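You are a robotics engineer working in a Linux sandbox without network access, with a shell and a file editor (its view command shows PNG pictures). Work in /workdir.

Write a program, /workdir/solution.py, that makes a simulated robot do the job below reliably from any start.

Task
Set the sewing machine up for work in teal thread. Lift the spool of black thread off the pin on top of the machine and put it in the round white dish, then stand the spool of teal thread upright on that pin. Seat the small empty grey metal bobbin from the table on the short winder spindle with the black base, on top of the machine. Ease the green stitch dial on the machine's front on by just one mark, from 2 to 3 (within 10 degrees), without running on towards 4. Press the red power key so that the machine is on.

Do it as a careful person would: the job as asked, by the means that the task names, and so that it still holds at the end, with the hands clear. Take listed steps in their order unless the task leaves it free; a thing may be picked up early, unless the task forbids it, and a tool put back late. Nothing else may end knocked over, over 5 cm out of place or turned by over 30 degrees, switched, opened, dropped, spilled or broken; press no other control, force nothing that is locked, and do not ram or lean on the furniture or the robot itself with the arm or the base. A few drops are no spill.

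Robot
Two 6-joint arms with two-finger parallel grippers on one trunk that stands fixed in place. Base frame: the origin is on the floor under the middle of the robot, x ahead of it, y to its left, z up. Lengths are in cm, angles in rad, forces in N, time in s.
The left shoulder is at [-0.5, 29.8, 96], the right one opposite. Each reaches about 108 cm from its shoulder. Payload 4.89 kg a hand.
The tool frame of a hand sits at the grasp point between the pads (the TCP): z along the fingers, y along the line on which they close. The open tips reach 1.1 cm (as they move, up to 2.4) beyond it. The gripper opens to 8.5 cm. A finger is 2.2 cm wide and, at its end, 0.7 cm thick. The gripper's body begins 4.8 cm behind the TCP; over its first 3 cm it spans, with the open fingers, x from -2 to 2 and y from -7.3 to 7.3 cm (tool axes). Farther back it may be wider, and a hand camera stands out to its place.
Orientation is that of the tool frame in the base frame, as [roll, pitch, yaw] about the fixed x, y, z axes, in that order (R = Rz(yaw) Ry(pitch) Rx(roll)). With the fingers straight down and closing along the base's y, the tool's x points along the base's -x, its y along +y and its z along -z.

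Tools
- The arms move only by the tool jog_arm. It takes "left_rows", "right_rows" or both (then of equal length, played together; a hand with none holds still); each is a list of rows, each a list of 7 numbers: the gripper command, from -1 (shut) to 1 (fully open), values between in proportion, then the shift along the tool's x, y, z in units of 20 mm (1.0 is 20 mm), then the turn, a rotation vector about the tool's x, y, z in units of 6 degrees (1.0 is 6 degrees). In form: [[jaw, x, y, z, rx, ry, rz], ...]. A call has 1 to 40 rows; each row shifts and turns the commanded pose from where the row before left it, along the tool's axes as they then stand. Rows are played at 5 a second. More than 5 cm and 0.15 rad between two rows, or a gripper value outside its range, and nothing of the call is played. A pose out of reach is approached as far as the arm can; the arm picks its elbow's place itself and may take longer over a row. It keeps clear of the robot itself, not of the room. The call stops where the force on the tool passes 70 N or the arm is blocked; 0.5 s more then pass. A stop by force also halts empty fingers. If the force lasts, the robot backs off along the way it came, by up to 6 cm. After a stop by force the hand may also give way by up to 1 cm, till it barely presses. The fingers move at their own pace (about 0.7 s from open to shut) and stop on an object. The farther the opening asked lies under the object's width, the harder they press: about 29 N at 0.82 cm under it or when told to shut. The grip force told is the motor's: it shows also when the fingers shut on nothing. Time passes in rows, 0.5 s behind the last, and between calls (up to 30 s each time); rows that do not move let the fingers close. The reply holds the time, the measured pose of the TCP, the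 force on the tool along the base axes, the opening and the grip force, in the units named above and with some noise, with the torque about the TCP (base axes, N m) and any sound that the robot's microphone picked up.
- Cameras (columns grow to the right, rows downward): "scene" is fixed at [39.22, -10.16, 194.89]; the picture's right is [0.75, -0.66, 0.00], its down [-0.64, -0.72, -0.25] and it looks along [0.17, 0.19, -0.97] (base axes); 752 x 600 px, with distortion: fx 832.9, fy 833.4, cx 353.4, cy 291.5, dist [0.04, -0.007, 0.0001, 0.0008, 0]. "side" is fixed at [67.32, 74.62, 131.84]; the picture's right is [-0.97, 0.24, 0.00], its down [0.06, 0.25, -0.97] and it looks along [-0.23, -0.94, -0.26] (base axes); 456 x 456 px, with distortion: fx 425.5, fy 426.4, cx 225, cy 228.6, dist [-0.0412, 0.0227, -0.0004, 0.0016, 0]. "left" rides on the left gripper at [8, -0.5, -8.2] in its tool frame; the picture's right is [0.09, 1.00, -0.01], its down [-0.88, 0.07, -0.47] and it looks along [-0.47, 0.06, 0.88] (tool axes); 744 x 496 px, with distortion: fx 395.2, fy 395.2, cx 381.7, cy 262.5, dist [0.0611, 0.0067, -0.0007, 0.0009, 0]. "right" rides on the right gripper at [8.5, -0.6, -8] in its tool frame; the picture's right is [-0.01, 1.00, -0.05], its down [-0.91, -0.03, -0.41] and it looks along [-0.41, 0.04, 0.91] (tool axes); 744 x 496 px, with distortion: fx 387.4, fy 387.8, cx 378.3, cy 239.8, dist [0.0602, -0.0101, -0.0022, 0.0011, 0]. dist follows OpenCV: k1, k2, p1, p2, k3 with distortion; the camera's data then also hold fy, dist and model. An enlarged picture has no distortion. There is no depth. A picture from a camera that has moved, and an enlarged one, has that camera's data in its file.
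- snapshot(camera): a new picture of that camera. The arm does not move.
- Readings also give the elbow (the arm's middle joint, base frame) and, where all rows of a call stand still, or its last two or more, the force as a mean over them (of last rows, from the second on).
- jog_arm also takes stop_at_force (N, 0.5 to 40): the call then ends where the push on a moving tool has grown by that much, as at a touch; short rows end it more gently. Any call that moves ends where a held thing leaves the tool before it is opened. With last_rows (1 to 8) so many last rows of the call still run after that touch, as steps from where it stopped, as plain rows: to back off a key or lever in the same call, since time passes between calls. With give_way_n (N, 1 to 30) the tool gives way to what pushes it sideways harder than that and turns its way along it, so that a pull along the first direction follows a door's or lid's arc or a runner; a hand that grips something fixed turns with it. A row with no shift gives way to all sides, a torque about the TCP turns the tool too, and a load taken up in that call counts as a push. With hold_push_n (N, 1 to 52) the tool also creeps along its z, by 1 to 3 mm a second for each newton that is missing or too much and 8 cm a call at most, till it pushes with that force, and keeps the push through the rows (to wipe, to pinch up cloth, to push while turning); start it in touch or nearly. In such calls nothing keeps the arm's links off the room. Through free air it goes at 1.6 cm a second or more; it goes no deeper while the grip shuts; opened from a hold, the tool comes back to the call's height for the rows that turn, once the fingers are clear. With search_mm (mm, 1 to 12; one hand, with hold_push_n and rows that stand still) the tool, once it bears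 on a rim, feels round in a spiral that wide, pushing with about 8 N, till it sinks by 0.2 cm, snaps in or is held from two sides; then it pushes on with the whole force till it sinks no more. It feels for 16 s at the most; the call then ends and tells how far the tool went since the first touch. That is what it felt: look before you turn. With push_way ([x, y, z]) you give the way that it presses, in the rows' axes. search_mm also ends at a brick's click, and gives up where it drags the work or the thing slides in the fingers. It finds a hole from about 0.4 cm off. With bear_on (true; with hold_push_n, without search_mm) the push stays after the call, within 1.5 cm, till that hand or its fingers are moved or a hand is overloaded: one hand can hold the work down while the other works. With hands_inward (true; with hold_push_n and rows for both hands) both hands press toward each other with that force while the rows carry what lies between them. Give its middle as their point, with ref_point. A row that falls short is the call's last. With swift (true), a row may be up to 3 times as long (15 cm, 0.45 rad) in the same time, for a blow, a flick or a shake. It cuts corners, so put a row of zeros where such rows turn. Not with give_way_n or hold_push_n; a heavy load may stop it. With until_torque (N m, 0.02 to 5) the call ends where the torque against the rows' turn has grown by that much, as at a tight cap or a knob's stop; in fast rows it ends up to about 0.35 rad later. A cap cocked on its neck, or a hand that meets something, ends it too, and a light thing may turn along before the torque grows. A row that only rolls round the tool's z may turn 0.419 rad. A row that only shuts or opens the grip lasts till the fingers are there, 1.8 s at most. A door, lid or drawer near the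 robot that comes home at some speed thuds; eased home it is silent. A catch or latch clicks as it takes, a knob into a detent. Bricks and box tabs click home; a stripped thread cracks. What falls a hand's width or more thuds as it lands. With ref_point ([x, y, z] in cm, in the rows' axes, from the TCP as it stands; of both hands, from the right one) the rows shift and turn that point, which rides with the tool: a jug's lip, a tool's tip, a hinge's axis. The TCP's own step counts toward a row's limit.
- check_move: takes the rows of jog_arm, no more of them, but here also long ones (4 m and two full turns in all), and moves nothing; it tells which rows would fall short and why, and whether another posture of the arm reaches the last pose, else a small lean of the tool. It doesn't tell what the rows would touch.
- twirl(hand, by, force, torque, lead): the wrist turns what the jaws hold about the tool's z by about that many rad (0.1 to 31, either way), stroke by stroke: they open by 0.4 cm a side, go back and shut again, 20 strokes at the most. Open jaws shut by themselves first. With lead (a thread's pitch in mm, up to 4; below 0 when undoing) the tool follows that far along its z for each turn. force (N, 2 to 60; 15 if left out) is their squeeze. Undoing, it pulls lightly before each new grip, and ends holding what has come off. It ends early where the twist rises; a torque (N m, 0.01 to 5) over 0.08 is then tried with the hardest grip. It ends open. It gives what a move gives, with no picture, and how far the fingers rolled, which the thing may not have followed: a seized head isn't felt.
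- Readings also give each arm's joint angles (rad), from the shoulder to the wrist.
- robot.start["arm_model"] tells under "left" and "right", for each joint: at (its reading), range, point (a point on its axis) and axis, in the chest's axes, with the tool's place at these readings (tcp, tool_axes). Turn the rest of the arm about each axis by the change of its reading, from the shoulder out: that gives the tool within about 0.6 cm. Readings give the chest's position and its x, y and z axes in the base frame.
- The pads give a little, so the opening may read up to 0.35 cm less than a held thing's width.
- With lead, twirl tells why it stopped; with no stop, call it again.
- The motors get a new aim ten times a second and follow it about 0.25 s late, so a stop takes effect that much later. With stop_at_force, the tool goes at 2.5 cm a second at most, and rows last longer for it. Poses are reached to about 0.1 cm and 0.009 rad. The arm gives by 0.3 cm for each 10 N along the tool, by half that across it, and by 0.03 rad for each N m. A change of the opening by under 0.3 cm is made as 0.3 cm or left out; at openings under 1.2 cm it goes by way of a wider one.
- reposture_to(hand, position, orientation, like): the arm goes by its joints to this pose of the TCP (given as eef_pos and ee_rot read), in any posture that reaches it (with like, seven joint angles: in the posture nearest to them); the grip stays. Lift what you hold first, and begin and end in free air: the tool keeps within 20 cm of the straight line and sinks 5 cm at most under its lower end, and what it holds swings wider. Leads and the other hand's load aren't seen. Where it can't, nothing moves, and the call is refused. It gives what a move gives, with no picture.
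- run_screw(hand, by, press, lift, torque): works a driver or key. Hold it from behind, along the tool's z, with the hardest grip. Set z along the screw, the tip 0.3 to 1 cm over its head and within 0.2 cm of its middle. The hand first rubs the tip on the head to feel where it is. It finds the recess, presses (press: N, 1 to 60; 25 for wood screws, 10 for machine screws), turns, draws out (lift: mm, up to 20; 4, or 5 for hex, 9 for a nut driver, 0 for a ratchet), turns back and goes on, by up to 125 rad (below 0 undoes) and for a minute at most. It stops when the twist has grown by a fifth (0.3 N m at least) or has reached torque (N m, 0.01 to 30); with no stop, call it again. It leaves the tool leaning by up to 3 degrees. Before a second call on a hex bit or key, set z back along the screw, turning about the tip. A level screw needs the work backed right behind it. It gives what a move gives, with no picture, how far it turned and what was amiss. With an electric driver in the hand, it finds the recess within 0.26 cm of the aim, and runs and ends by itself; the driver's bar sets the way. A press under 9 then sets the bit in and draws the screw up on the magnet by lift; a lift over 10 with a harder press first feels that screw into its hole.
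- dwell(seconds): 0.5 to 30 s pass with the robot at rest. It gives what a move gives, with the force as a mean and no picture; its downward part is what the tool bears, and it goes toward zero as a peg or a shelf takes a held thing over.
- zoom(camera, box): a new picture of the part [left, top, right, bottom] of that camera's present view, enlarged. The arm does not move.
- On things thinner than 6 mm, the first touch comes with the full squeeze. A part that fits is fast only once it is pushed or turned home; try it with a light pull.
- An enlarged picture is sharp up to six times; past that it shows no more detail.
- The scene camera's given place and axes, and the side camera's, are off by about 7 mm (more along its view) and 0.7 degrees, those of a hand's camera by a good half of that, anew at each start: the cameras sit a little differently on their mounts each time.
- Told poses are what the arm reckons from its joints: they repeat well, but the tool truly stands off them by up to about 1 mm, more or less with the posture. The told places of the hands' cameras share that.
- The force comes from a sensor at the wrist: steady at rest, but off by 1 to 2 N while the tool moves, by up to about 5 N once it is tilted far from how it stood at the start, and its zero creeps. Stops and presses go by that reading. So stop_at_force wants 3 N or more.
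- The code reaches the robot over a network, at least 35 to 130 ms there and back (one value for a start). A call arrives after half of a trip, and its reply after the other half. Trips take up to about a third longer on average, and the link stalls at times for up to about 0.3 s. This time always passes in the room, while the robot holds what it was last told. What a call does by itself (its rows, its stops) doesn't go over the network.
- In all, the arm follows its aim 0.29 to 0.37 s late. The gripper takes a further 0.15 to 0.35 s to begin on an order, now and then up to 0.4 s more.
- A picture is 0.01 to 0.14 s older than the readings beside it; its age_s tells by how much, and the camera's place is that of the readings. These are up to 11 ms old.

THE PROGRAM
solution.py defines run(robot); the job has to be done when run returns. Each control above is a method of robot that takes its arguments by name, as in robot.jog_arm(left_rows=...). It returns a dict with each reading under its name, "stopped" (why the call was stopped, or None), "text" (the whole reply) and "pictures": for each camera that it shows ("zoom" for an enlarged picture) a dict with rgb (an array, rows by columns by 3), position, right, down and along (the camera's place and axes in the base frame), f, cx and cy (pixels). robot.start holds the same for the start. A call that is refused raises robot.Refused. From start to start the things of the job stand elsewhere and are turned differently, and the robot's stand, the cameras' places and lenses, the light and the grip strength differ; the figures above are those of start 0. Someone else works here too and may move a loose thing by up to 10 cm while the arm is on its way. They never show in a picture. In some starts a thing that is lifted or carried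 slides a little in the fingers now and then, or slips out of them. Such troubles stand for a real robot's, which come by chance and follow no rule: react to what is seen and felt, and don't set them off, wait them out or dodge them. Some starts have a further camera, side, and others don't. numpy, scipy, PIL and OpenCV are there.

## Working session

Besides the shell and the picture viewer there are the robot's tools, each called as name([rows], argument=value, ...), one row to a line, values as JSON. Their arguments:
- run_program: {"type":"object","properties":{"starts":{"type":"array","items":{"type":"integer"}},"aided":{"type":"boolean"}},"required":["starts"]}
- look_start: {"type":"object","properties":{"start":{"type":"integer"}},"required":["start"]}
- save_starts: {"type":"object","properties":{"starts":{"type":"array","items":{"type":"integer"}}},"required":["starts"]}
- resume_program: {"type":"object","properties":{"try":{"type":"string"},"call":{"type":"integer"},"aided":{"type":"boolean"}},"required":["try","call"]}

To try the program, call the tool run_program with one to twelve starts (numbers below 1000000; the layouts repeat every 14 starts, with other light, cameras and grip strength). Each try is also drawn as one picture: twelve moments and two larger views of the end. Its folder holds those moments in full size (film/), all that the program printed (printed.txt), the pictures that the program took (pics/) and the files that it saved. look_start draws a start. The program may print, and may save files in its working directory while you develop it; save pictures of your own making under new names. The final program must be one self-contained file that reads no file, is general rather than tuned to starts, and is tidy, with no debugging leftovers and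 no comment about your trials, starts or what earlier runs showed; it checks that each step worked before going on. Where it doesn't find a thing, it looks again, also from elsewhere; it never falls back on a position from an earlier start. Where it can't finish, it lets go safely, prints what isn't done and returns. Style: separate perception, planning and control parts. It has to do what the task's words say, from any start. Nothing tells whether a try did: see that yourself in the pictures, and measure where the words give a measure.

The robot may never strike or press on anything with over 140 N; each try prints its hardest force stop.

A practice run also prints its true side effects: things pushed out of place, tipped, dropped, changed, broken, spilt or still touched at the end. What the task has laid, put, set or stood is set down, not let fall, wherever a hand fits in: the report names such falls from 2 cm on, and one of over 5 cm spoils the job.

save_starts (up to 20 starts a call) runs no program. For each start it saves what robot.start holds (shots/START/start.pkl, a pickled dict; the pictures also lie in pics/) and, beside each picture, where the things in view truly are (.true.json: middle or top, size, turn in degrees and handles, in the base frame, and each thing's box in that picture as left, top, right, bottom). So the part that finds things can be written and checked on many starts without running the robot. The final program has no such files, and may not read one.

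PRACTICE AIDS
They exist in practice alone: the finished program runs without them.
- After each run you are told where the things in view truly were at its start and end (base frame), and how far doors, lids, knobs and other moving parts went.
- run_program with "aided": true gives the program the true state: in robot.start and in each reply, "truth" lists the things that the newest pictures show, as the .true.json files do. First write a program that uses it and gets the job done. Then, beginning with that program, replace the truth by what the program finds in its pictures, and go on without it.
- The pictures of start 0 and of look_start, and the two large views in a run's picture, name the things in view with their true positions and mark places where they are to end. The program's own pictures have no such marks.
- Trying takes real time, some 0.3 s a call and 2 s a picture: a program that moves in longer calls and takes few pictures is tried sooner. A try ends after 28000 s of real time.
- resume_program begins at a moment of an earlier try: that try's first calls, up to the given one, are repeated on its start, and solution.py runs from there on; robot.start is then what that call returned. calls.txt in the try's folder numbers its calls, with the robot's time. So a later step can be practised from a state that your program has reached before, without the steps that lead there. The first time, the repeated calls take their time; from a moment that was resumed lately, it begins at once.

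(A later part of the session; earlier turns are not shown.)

```bash
cd /workdir && ls runs/008_start0; cut -c1-230 runs/008_start0/log.txt
```

```text
calls.txt
film
film.png
fits0.jpg
fits1.jpg
log.txt
pics
printed.txt
solution.py
[1]      * jog_arm {"right joints allow a turn about the tool's z of": [4.887, -1.047]}
[1] survey sweep 13   [ 36.03 -44.01 133.07] err [ 0.03 -0.01  0.05] az54 tilt24 F [-1.2  0.6  0.4] w 8.51
[2]      * jog_arm {"left joints allow a turn about the tool's z of": [1.047, -4.887]}
[2] survey sweep 15   [ 36.03  44.01 131.32] err [ 0.03  0.01 -0.09] az-55 tilt24 F [ 0.3 -0.4  0.2] w 8.51
[3]      * snapshot {'taken': ''}
[4]      * snapshot {'taken': ''}
[5]      * snapshot {'taken': ''}
[5]   find_machine [ 68.59  -4.77 106.8 ] -4.50 cpu 1.25
[6]      * jog_arm {"right joints allow a turn about the tool's z of": [3.142, -2.793]}
[6] travel sweep 23   [ 63.98  -4.78 127.2 ] err [-0.06  0.05 -0.  ] az30 tilt10 F [-0.3 -0.2  0.6] w 8.51
[7]      * snapshot {'taken': ''}
[7]   find_machine [ 68.59  -4.77 106.8 ] -4.50 cpu 1.71
[8]      * zoom {'5.22 times; it has an f, cx and cy of its own': ''}
[8]   locate sight_machine_top r 1.19 q 0.98 [ 68.35  -4.62 107.02] d [-0.25  0.15  0.22] lean 0.00
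[9]      * zoom {'3.58 times; it has an f, cx and cy of its own': ''}
[9]   locate sight_machine_top r 1.54 q 0.85 [ 71.4    3.14 109.73] d [-0.31  0.13  0.26] lean 0.00
[10]      * jog_arm {"right joints allow a turn about the tool's z of": [4.363, -1.745]}
[10] travel sweep 11   [ 69.76  -3.95 118.73] err [-0.   -0.04 -0.  ] az90 tilt19 F [-1.  -0.5 -0.1] w 8.51
[11]      * zoom {'3.89 times; it has an f, cx and cy of its own': ''}
[11]   locate sight_machine_top r 1.19 q 0.88 [ 68.21  -4.56 107.08] d [-0.13  0.06  0.06] lean 0.00
[12]      * zoom {'2.80 times; it has an f, cx and cy of its own': ''}
[12]   locate sight_machine_top r 1.54 q 0.89 [ 71.3    3.22 109.75] d [-0.12  0.05  0.07] lean 0.00
[13]      * jog_arm {"right joints allow a turn about the tool's z of": [3.491, -2.618]}
[13] travel sweep 9   [ 67.34  -3.01 116.96] err [-0.05  0.01  0.1 ] az45 tilt30 F [-0.3  0.4  0.2] w 8.51
[14]      * zoom {'3.38 times; it has an f, cx and cy of its own': ''}
[14]   locate sight_machine_top r 1.19 q 0.89 [ 68.4   -4.59 107.11] d [0.05 0.03 0.09] lean 0.00
[15]      * zoom {'2.65 times; it has an f, cx and cy of its own': ''}
[15]   locate sight_machine_top r 1.54 q 0.90 [ 71.45   3.18 109.79] d [0.03 0.   0.1 ] lean 0.00
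[16]      * jog_arm {"right joints allow a turn about the tool's z of": [2.618, -3.491]}
[16] travel sweep 9   [ 66.48  -0.84 118.65] err [ 0.05 -0.   -0.08] az0 tilt20 F [-0.6  0.6  1.1] w 8.51
[17]      * zoom {'4.24 times; it has an f, cx and cy of its own': ''}
[17]   locate sight_machine_top r 1.19 q 0.89 [ 68.45  -4.73 107.05] d [ 0.11 -0.11  0.03] lean 0.00
[18]      * zoom {'2.65 times; it has an f, cx and cy of its own': ''}
[18]   locate sight_machine_top r 1.54 q 0.88 [ 71.49   3.05 109.77] d [ 0.07 -0.13  0.08] lean 0.00
[19]      * jog_arm {"right joints allow a turn about the tool's z of": [1.745, -4.189]}
[19] travel sweep 9   [ 68.07   0.58 119.93] err [-0.01 -0.03 -0.04] az-45 tilt9 F [0.4 0.  0.4] w 8.51
[20]      * zoom {'4.92 times; it has an f, cx and cy of its own': ''}
[20]   locate sight_machine_top r 1.19 q 0.91 [ 68.4   -4.87 107.02] d [ 0.05 -0.24  0.  ] lean 0.00
[21]      * zoom {'2.51 times; it has an f, cx and cy of its own': ''}
[21]   locate sight_machine_top r 1.54 q 0.77 [ 71.44   2.93 109.78] d [ 0.02 -0.24  0.09] lean 0.00
[22]      * jog_arm {"right joints allow a turn about the tool's z of": [0.524, -5.411]}
[22] travel sweep 13   [ 68.63  -1.99 120.98] err [-0.02 -0.    0.01] az-119 tilt10 F [-0.2 -0.2 -0.3] w 8.51
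[23]      * zoom {'5.18 times; it has an f, cx and cy of its own': ''}
[23]   locate sight_machine_top r 1.19 q 0.97 [ 68.25  -4.85 106.98] d [-0.1  -0.23 -0.04] lean 0.00
[24]      * zoom {'2.57 times; it has an f, cx and cy of its own': ''}
[24]   locate sight_machine_top r 1.54 q 0.96 [ 71.31   2.91 109.71] d [-0.1  -0.26  0.02] lean 0.00
[24]   correction [ 0.05 -0.09 -0.23] [-0.15 -0.22  0.21]
[24]     6 [ 68.23  -4.75 107.21] size0.999 miss max 0.010 rms 0.006
[24]     6 [ 71.34   3.01 109.89] size1.001 miss max 0.012 rms 0.006
[24]   resting dish 40 (False,) {} [([46.6, 1.6, 79.8], 1.0), ([72.4, -16.3, 79.8], 0.56), ([72.7, -19.2, 79.8], 0.46)] cpu 1.83
[25]      * jog_arm {"right joints allow a turn about the tool's z of": [2.967, -3.142]}
[25] travel sweep 26   [44.45 -0.16 97.19] err [ 0.14  0.08 -0.11] az29 tilt0 F [-0.1  0.1 -0.1] w 8.51
[26]      * zoom {'1.03 times; it has an f, cx and cy of its own': ''}
[26]   resting dish 13 (False,) {} [([46.6, 1.0, 79.8], 0.95), ([44.6, 0.2, 79.8], 0.53), ([53.9, 14.5, 79.8], 0.3)] cpu 0.31
[27]      * jog_arm {"right joints allow a turn about the tool's z of": [4.014, -2.094]}
[27] travel sweep 16   [ 70.59  -0.4  123.08] err [-0.12 -0.01  0.13] az75 tilt10 F [-0.2  0.3  0. ] w 8.51
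[28]      * zoom {'1.03 times; it has an f, cx and cy of its own': ''}
[28]   resting black spool 13 (False,) {} [([71.4, 3.1, 109.7], 0.65), ([68.1, -4.6, 109.3], 0.12), ([64.7, 9.3, 109.7], 0.05)] cpu 0.45
[29]      * zoom {'3.41 times; it has an f, cx and cy of its own': ''}
[29]   locate spot r 1.54 q 0.91 [ 71.36   3.01 109.9 ] d [-0.04 -0.12  0.19] lean 0.00
[30]      * jog_arm {"right joints allow a turn about the tool's z of": [2.967, -2.967]}
[30] travel sweep 10   [ 70.82   2.69 120.56] err [ 0.05 -0.    0.04] az27 tilt29 F [-0.5  0.4  1.3] w 5.04
[31]      * zoom {'2.82 times; it has an f, cx and cy of its own': ''}
[31]   locate confirm r 1.54 q 0.88 [ 71.33   3.   109.9 ] d [-0.03 -0.01 -0.  ] lean 0.00
[32]      * jog_arm {"right joints allow a turn about the tool's z of": [2.967, -2.967]}
[32] pick move 4   [ 70.67   2.71 116.91] err [-0.1   0.01 -0.08] az28 tilt30 F [-1.1  0.2  0.3] w 4.99
[33]      * jog_arm {"right joints allow a turn about the tool's z of": [2.967, -2.967]}
[33] pick feel 9 {'stop_at_force': 5.0}  [ 70.81   2.7  113.6 ] err [ 0.04 -0.    0.01] az28 tilt30 F [-0.7  0.7  1.3] w 4.99
[34]      * jog_arm {"right joints allow a turn about the tool's z of": [2.967, -2.967]}
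[34] pick feel 4 {'stop_at_force': 5.0}  [ 70.78   2.69 113.01] err [ 0.01 -0.01  0.02] az28 tilt29 F [-1.   0.4  0.9] w 4.99
[35]      * zoom {'2.13 times; it has an f, cx and cy of its own': ''}
[35]   locate confirm r 1.54 q 0.86 [ 71.35   2.99 109.9 ] d [-0.01 -0.03  0.03] lean 0.00
[36]      * jog_arm {"right joints allow a turn about the tool's z of": [2.967, -2.967]}
[36] pick set_opening 2   [ 70.78   2.69 113.02] err [0.   0.   0.01] az28 tilt30 F [-0.9 -0.1  1.2] w 3.07
[37]      * jog_arm {"right joints allow a turn about the tool's z of": [2.967, -2.967]}
[37] pick move 6   [ 70.8    2.69 120.45] err [ 0.03 -0.01 -0.04] az28 tilt29 F [-1.   0.5  0.1] w 3.07
[38]      * jog_arm {"right joints allow a turn about the tool's z of": [2.967, -3.142]}
[38] travel sweep 19   [46.04  0.64 93.58] err [ 0.06 -0.02 -0.02] az29 tilt29 F [-0.6  0.7  0.8] w 3.07
[39]      * zoom {'1.40 times; it has an f, cx and cy of its own': ''}
[39]   resting dish 2 (False,) {} [([46.6, 1.1, 79.8], 0.95), ([44.6, 1.1, 79.8], 0.48)] cpu 0.09
[40]      * zoom {'1.92 times; it has an f, cx and cy of its own': ''}
[40]   locate sight_load r 1.54 q 0.88 [46.61  0.99 90.47] d [-0.01  0.02  0.01] lean 0.12
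[41]      * jog_arm {"right joints allow a turn about the tool's z of": [2.967, -2.967]}
[41] set_down move 4   [46.05  0.76 90.15] err [-0.01  0.04  0.06] az30 tilt29 F [-1.2  0.5  1.1] w 3.07
[42]      * jog_arm {"right joints allow a turn about the tool's z of": [2.967, -3.142]}
[42] set_down feel 9 {'stop_at_force': 5.0}  [46.06  0.76 86.69] err [-0.    0.04 -0.  ] az30 tilt29 F [-0.7  0.5  1.2] w 3.07
[43]      * jog_arm {'stopped': "stopped in row 10 (right hand): the force on the tool changed by as much as was asked; the commanded pose now lies on the row's line, as far along as the tool got", "right joints allow a turn about
[43] set_down feel 18 {'stop_at_force': 5.0} STOP [46.06  0.77 86.11] err [-0.    0.05  1.22] az29 tilt29 F [-0.8  0.7  1.6] w 3.07
[44]      * jog_arm {"right joints allow a turn about the tool's z of": [2.967, -3.142]}
[44] release set_opening 2   [46.06  0.77 86.11] err [0. 0. 0.] az29 tilt29 F [-0.8  0.1  1. ] w 5.04
[45]      * jog_arm {"right joints allow a turn about the tool's z of": [2.967, -3.142]}
[45] release move 6   [46.07  0.75 93.63] err [ 0.01 -0.02  0.02] az29 tilt29 F [-0.7  0.7  0.4] w 5.04
[46]      * zoom {'2.53 times; it has an f, cx and cy of its own': ''}
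[46]   locate stand_reel r 1.54 q 0.89 [46.61  1.09 82.96] d [-0.01  0.02 -0.02] lean 0.14
[46]   resting teal spool 40 (False,) {} [([49.6, -17.5, 82.3], 0.89), ([32.5, -19.6, 82.3], 0.26), ([60.1, -8.5, 89.6], 0.22)] cpu 1.71
[47]      * jog_arm {"right joints allow a turn about the tool's z of": [3.316, -2.618]}
[47] travel sweep 8   [ 48.82 -18.25  95.68] err [ 0.04  0.04 -0.06] az30 tilt0 F [ 0.5  0.7 -0.2] w 5.04
[48]      * zoom {'1.03 times; it has an f, cx and cy of its own': ''}
[48]   resting teal spool 13 (False,) {} [([49.2, -18.2, 82.3], 0.76), ([42.4, -18.9, 82.3], 0.11), ([53.0, -4.9, 82.3], 0.08)] cpu 0.44
[49]      * zoom {'3.32 times; it has an f, cx and cy of its own': ''}
[49]   locate spot r 1.54 q 0.80 [ 49.25 -18.2   82.28] d [ 0.02  0.02 -0.  ] lean 0.00
[50]      * jog_arm {"right joints allow a turn about the tool's z of": [3.142, -2.967]}
[50] travel sweep 7   [ 48.67 -18.44  92.86] err [ 0.06 -0.04 -0.03] az17 tilt29 F [-0.1  0.5  0.4] w 5.04
[51]      * zoom {'2.81 times; it has an f, cx and cy of its own': ''}
[51]   locate confirm r 1.54 q 0.86 [ 49.25 -18.2   82.27] d [-0.   -0.   -0.01] lean 0.00
[52]      * jog_arm {"right joints allow a turn about the tool's z of": [3.142, -2.967]}
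[52] pick move 4   [ 48.56 -18.39  89.43] err [-0.06  0.    0.06] az17 tilt30 F [-0.6  0.9  1.1] w 5.04
[53]      * jog_arm {"right joints allow a turn about the tool's z of": [3.142, -2.967]}
[53] pick feel 9 {'stop_at_force': 5.0}  [ 48.56 -18.37  85.89] err [-0.06  0.02 -0.08] az17 tilt30 F [-0.4  0.3  1.2] w 5.04
[54]      * jog_arm {"right joints allow a turn about the tool's z of": [3.142, -2.967]}
[54] pick feel 3 {'stop_at_force': 5.0}  [ 48.63 -18.31  85.35] err [ 0.01  0.08 -0.02] az17 tilt30 F [-0.5  0.4  1.4] w 5.04
[55]      * zoom {'2.12 times; it has an f, cx and cy of its own': ''}
[55]   locate confirm r 1.54 q 0.85 [ 49.26 -18.18  82.28] d [0.   0.02 0.03] lean 0.00
[56]      * jog_arm {"right joints allow a turn about the tool's z of": [3.142, -2.967]}
[56] pick set_opening 2   [ 48.63 -18.31  85.36] err [0.   0.   0.01] az17 tilt30 F [-0.3  0.3  1.6] w 3.07
[57]      * jog_arm {"right joints allow a turn about the tool's z of": [3.142, -2.967]}
[57] pick move 7   [ 48.61 -18.49  92.87] err [-0.01 -0.1   0.  ] az17 tilt30 F [-0.2  0.8  1. ] w 3.07
[58]      * jog_arm {"right joints allow a turn about the tool's z of": [2.967, -3.142]}
[58] travel sweep 20   [ 70.7    2.96 120.43] err [-0.02  0.16 -0.06] az20 tilt29 F [-0.4  0.6  1.2] w 3.07
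[59]      * zoom {'4.32 times; it has an f, cx and cy of its own': ''}
[59]   locate sight_part r 1.68 q 0.93 [ 71.28   3.01 107.45] d [-0.07 -0.02  0.07] lean 0.00
[60]      * zoom {'1.92 times; it has an f, cx and cy of its own': ''}
[60]   locate sight_load r 1.54 q 0.90 [ 71.24   3.18 117.37] d [-0.08 -0.02  0.06] lean 0.06
[61]      * jog_arm {"right joints allow a turn about the tool's z of": [2.967, -3.142]}
[61] thread_onto move 3   [ 70.76   2.73 118.56] err [-0.02 -0.08  0.03] az20 tilt30 F [-0.5  1.3  1.7] w 3.07
[62]      * jog_arm {"right joints allow a turn about the tool's z of": [2.967, -3.142]}
[62] thread_onto move 2   [ 70.79   2.87 118.26] err [0.01 0.06 0.03] az19 tilt29 F [-0.4  0.7  1.1] w 3.07
[64]      * jog_arm {"right joints allow a turn about the tool's z of": [2.967, -3.142]}
[64] thread_onto feel 10 {'stop_at_force': 5.0}  [ 70.73   2.8  117.32] err [-0.05 -0.01 -0.01] az20 tilt30 F [-0.2  1.1  1.6] w 3.07
[66]      * jog_arm {"right joints allow a turn about the tool's z of": [2.967, -3.142]}
[66] thread_onto feel 10 {'stop_at_force': 10}  [ 70.77   2.78 113.25] err [-0.01 -0.04 -0.08] az20 tilt30 F [-0.5  0.6  1.9] w 3.07
[68]      * jog_arm {'stopped': "stopped in row 11 (right hand): the force on the tool changed by as much as was asked; the commanded pose now lies on the row's line, as far along as the tool got", "right joints allow a turn about
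[68] thread_onto feel 12 {'stop_at_force': 10} STOP [ 70.75   2.79 112.98] err [-0.02 -0.02  0.85] az19 tilt30 F [-0.2  0.3  2. ] w 3.07
[69]      * jog_arm {"right joints allow a turn about the tool's z of": [2.967, -3.142]}
[69] release set_opening 2   [ 70.82   2.87 113.  ] err [0.07 0.08 0.02] az19 tilt29 F [-0.7  0.9  1.4] w 5.04
[70]      * jog_arm {"right joints allow a turn about the tool's z of": [2.967, -3.142]}
[70] release move 6   [ 70.79   2.82 120.48] err [-0.03 -0.05 -0.02] az19 tilt29 F [-0.3  1.3  0.2] w 5.04
[71]      * zoom {'2.53 times; it has an f, cx and cy of its own': ''}
[71]   locate stand_reel r 1.54 q 0.88 [ 71.31   3.   109.91] d [-0.02 -0.03  0.03] lean 0.01
[71]   resting bobbin 40 (False,) {} [([54.4, 9.6, 80.4], 0.88), ([65.3, 20.6, 87.7], 0.58), ([70.9, 3.1, 107.8], 0.43)] cpu 1.89
[72]      * jog_arm {"right joints allow a turn about the tool's z of": [2.967, -3.142]}
[72] travel sweep 16   [53.77  9.06 93.39] err [0.02 0.09 0.05] az30 tilt0 F [0.7 0.5 0.3] w 5.04
[73]      * zoom {'1.03 times; it has an f, cx and cy of its own': ''}
[73]   resting bobbin 13 (False,) {} [([54.3, 9.0, 80.4], 0.91), ([48.8, 2.3, 80.4], 0.22), ([43.0, 5.2, 80.4], 0.18)] cpu 0.48
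[74]      * zoom {'5.92 times; it has an f, cx and cy of its own': ''}
[74]   locate spot r 1.02 q 0.99 [54.28  9.04 80.47] d [-0.03  0.    0.11] lean 0.00
[75]      * jog_arm {"right joints allow a turn about the tool's z of": [2.793, -3.316]}
[75] travel sweep 4   [54.15  9.02 90.23] err [-0.03  0.01 -0.01] az20 tilt10 F [-0.2 -0.1  0.5] w 3.65
[76]      * zoom {'6.01 times; it has an f, cx and cy of its own': ''}
[76]   locate confirm r 1.02 q 0.95 [54.28  9.01 80.42] d [ 0.   -0.04 -0.05] lean 0.00
[77]      * jog_arm {"right joints allow a turn about the tool's z of": [2.793, -3.316]}
[77] pick move 4   [54.17  9.04 86.65] err [-0.05  0.03  0.02] az20 tilt10 F [0.3 0.3 0.2] w 3.65
[78]      * jog_arm {"right joints allow a turn about the tool's z of": [2.793, -3.316]}
[78] pick feel 9 {'stop_at_force': 5.0}  [54.24  8.99 83.1 ] err [ 0.02 -0.02 -0.13] az20 tilt9 F [-0.1  0.   0.5] w 3.65
[79]      * jog_arm {"right joints allow a turn about the tool's z of": [2.793, -3.316]}
[79] pick feel 3 {'stop_at_force': 5.0}  [54.28  8.98 82.68] err [ 0.06 -0.03  0.05] az20 tilt10 F [0.1 0.5 0.7] w 3.65
[80]      * zoom {'4.08 times; it has an f, cx and cy of its own': ''}
[80]   locate confirm r 1.02 q 0.95 [54.27  9.02 80.42] d [-0.05 -0.02  0.07] lean 0.00
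[81]      * jog_arm {"right joints allow a turn about the tool's z of": [2.793, -3.316]}
[81] pick set_opening 2   [54.28  8.97 82.7 ] err [ 0.   -0.01  0.02] az20 tilt10 F [0.2 0.1 0.7] w 2.03
[82]      * jog_arm {"right joints allow a turn about the tool's z of": [2.793, -3.316]}
[82] pick move 6   [54.25  8.99 90.08] err [ 0.03 -0.02 -0.05] az20 tilt9 F [ 0.4  0.2 -0.2] w 2.03
[83]      * jog_arm {"right joints allow a turn about the tool's z of": [3.142, -2.793]}
[83] travel sweep 15   [ 68.04  -4.76 117.57] err [-0.1   0.04  0.01] az29 tilt10 F [0.  1.2 0. ] w 2.03
[84]      * zoom {'5.52 times; it has an f, cx and cy of its own': ''}
[84]   locate sight_part r 1.18 q 0.95 [ 68.22  -4.75 107.24] d [-0.01 -0.    0.03] lean 0.00
[85]      * zoom {'3.32 times; it has an f, cx and cy of its own': ''}
[85]   locate sight_load r 1.02 q 0.90 [ 68.09  -4.72 115.28] d [-0.06 -0.   -0.02] lean 0.14
[86]      * jog_arm {"right joints allow a turn about the tool's z of": [3.142, -2.793]}
[86] thread_onto move 5   [ 68.19  -4.75 112.36] err [-0.    0.05 -0.01] az29 tilt10 F [0.1 0.1 0.4] w 2.03
[87]      * jog_arm {"right joints allow a turn about the tool's z of": [3.142, -2.793]}
[87] thread_onto move 2   [ 68.23  -4.85 112.12] err [ 0.04 -0.05  0.05] az29 tilt9 F [-0.3  0.7  0. ] w 2.03
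[89]      * jog_arm {"right joints allow a turn about the tool's z of": [3.142, -2.793]}
[89] thread_onto feel 10 {'stop_at_force': 5.0}  [ 68.14  -4.81 111.2 ] err [-0.05 -0.01  0.03] az30 tilt9 F [0.4 0.1 0.6] w 2.03
[91]      * jog_arm {"right joints allow a turn about the tool's z of": [3.142, -2.793]}
[91] thread_onto feel 2 {'stop_at_force': 10}  [ 68.16  -4.79 110.47] err [-0.05  0.01 -0.  ] az30 tilt10 F [ 0.1 -1.4  0.3] w 2.03
[93]      * jog_arm {'stopped': "stopped in row 12 (right hand): the force on the tool changed by as much as was asked; the commanded pose now lies on the row's line, as far along as the tool got", "right joints allow a turn about
[93] thread_onto feel 13 {'stop_at_force': 10} STOP [ 68.2   -4.82 110.11] err [-0.02  0.    0.84] az29 tilt10 F [-0.5 -0.1  0.7] w 2.03
[94]      * jog_arm {"right joints allow a turn about the tool's z of": [3.142, -2.793]}
[94] release set_opening 2   [ 68.28  -4.74 110.12] err [0.08 0.08 0.01] az29 tilt10 F [-0.2  0.5  0.3] w 3.65
[95]      * jog_arm {"right joints allow a turn about the tool's z of": [3.142, -2.793]}
[95] release move 6   [ 68.24  -4.73 117.56] err [-0.04  0.01 -0.06] az29 tilt10 F [-0.1 -0.1 -0.1] w 3.65
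[96]      * zoom {'4.91 times; it has an f, cx and cy of its own': ''}
[96]   locate stand_reel r 1.02 q 0.94 [ 68.19  -4.81 107.82] d [-0.04 -0.06  0.04] lean 0.25
[97]      * jog_arm {"right joints allow a turn about the tool's z of": [2.618, -3.316]}
[97] travel sweep 17   [ 53.24  -4.49 105.92] err [ 0.01 -0.02  0.07] az0 tilt59 F [-0.6  1.6  2.2] w 3.65
[98]      * zoom {'3.46 times; it has an f, cx and cy of its own': ''}
[98]   locate sight_part r 2.40 q 1.00 [ 61.83  -4.5  100.56] d [-0.11 -0.05 -0.01] lean 0.00
[99]      * zoom {'3.22 times; it has an f, cx and cy of its own': ''}
[99]   pointer_angle -29.88 cpu 0.00
[100]      * jog_arm {"right joints allow a turn about the tool's z of": [3.491, -2.443]}
[100] travel sweep 11   [ 53.42  -3.89 100.54] err [-0.04 -0.06 -0.01] az-4 tilt89 F [-1.1  1.1  2.2] w 2.24
[101]      * jog_arm {"right joints allow a turn about the tool's z of": [3.491, -2.443]}
[101] turn_dial move 4   [ 56.94  -4.13 100.59] err [-0.01 -0.02  0.04] az-4 tilt89 F [-1.7  1.3  2.6] w 2.24
[102]      * jog_arm {"right joints allow a turn about the tool's z of": [3.491, -2.443]}
[102] turn_dial feel 13 {'stop_at_force': 5.0}  [ 58.7   -4.24 100.58] err [-0.04  0.01  0.03] az-4 tilt89 F [-4.5  0.8  1.8] w 2.24
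[103]      * jog_arm {"right joints allow a turn about the tool's z of": [3.491, -2.443]}
[103] turn_dial move 2   [ 58.61  -4.25 100.55] err [ 0.11 -0.02  0.  ] az-4 tilt89 F [-1.3  2.   2.1] w 2.24
[104]      * jog_arm {"right joints allow a turn about the tool's z of": [3.491, -2.443]}
[104] turn_dial set_opening 2   [ 58.62  -4.26 100.54] err [ 0.01 -0.01 -0.01] az-4 tilt89 F [-1.7  1.4  2. ] w 0.80
[105]      * jog_arm {"right joints allow a turn about the tool's z of": [2.443, -3.491]}
[105] turn_dial move 21   [ 58.61  -4.23 100.54] err [ 0.11  0.   -0.01] az-4 tilt90 F [ 4.5 -0.5  2.6] w 0.80
[106]      * jog_arm {"right joints allow a turn about the tool's z of": [2.443, -3.491]}
[106] turn_dial set_opening 2   [ 58.61  -4.23 100.53] err [ 0.    0.   -0.01] az-4 tilt90 F [-1.3  1.6  1.8] w 2.16
[107]      * jog_arm {"right joints allow a turn about the tool's z of": [2.443, -3.491]}
[107] turn_dial move 5   [ 53.33  -3.81 100.58] err [-0.19  0.03  0.03] az-4 tilt90 F [-0.5  1.2  1.6] w 2.16
[108]      * jog_arm {"right joints allow a turn about the tool's z of": [2.618, -3.316]}
[108] travel sweep 14   [ 53.18  -4.53 105.84] err [-0.05 -0.01  0.01] az0 tilt59 F [-0.6  2.   2.9] w 2.16
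[109]      * zoom {'3.46 times; it has an f, cx and cy of its own': ''}
[109]   locate sight_part r 2.40 q 0.97 [ 61.83  -4.51 100.57] d [-0.1  -0.    0.02] lean 0.00
[110]      * zoom {'3.24 times; it has an f, cx and cy of its own': ''}
[110]   pointer_angle 30.15 cpu 0.00
[111]      * jog_arm {"right joints allow a turn about the tool's z of": [2.618, -3.316]}
[111] travel sweep 6   [ 47.86  -1.08 101.72] err [ 0.01 -0.02 -0.02] az14 tilt39 F [-0.7  0.7  1.7] w 2.16
[112]      * snapshot {'taken': ''}
[112]   lamp_glow 1.14 cpu 0.00
[113]      * zoom {'6.05 times; it has an f, cx and cy of its own': ''}
[113]   locate sight_part r 0.92 q 0.79 [61.62 -7.61 92.02] d [-0.07 -0.07  0.05] lean 0.00
[114]      * jog_arm {"right joints allow a turn about the tool's z of": [2.618, -3.316]}
[114] travel sweep 6   [54.48 -7.05 92.31] err [0.05 0.   0.07] az-4 tilt59 F [-0.8  1.7  2. ] w 0.00
[115]      * jog_arm {"right joints allow a turn about the tool's z of": [2.618, -3.316]}
[115] press_key move 4   [57.75 -7.35 92.18] err [ 0.03 -0.04 -0.06] az-4 tilt59 F [-1.2  1.5  1.7] w 0.00
[116]      * jog_arm {'stopped': "stopped in row 16 (right hand): the force on the tool changed by as much as was asked; the commanded pose now lies on the row's line, as far along as the tool got", "right joints allow a turn abou
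[116] press_key feel 17 {'stop_at_force': 8} STOP [58.65 -7.4  92.24] err [-0.78  0.05 -0.  ] az-4 tilt59 F [-4.7  1.8  1.9] w 0.00
[117]      * jog_arm {"right joints allow a turn about the tool's z of": [2.618, -3.316]}
[117] press_key move 4   [54.64 -7.08 92.2 ] err [ 0.21 -0.03 -0.04] az-4 tilt59 F [-0.2  1.7  2.1] w 0.00
[118]      * jog_arm {"right joints allow a turn about the tool's z of": [2.618, -3.316]}
[118] travel sweep 6   [ 47.71  -1.05 101.75] err [-0.14  0.01  0.01] az15 tilt40 F [-1.   1.4  1.2] w 0.00
[119]      * snapshot {'taken': ''}
[119]   lamp_glow 1.42 cpu 0.00
[120]      * jog_arm {"right joints allow a turn about the tool's z of": [4.887, -1.047]}
[120] travel sweep 23   [ 36.02 -43.94 133.14] err [0.02 0.06 0.12] az54 tilt24 F [-0.5  0.9  0.8] w 0.00
```

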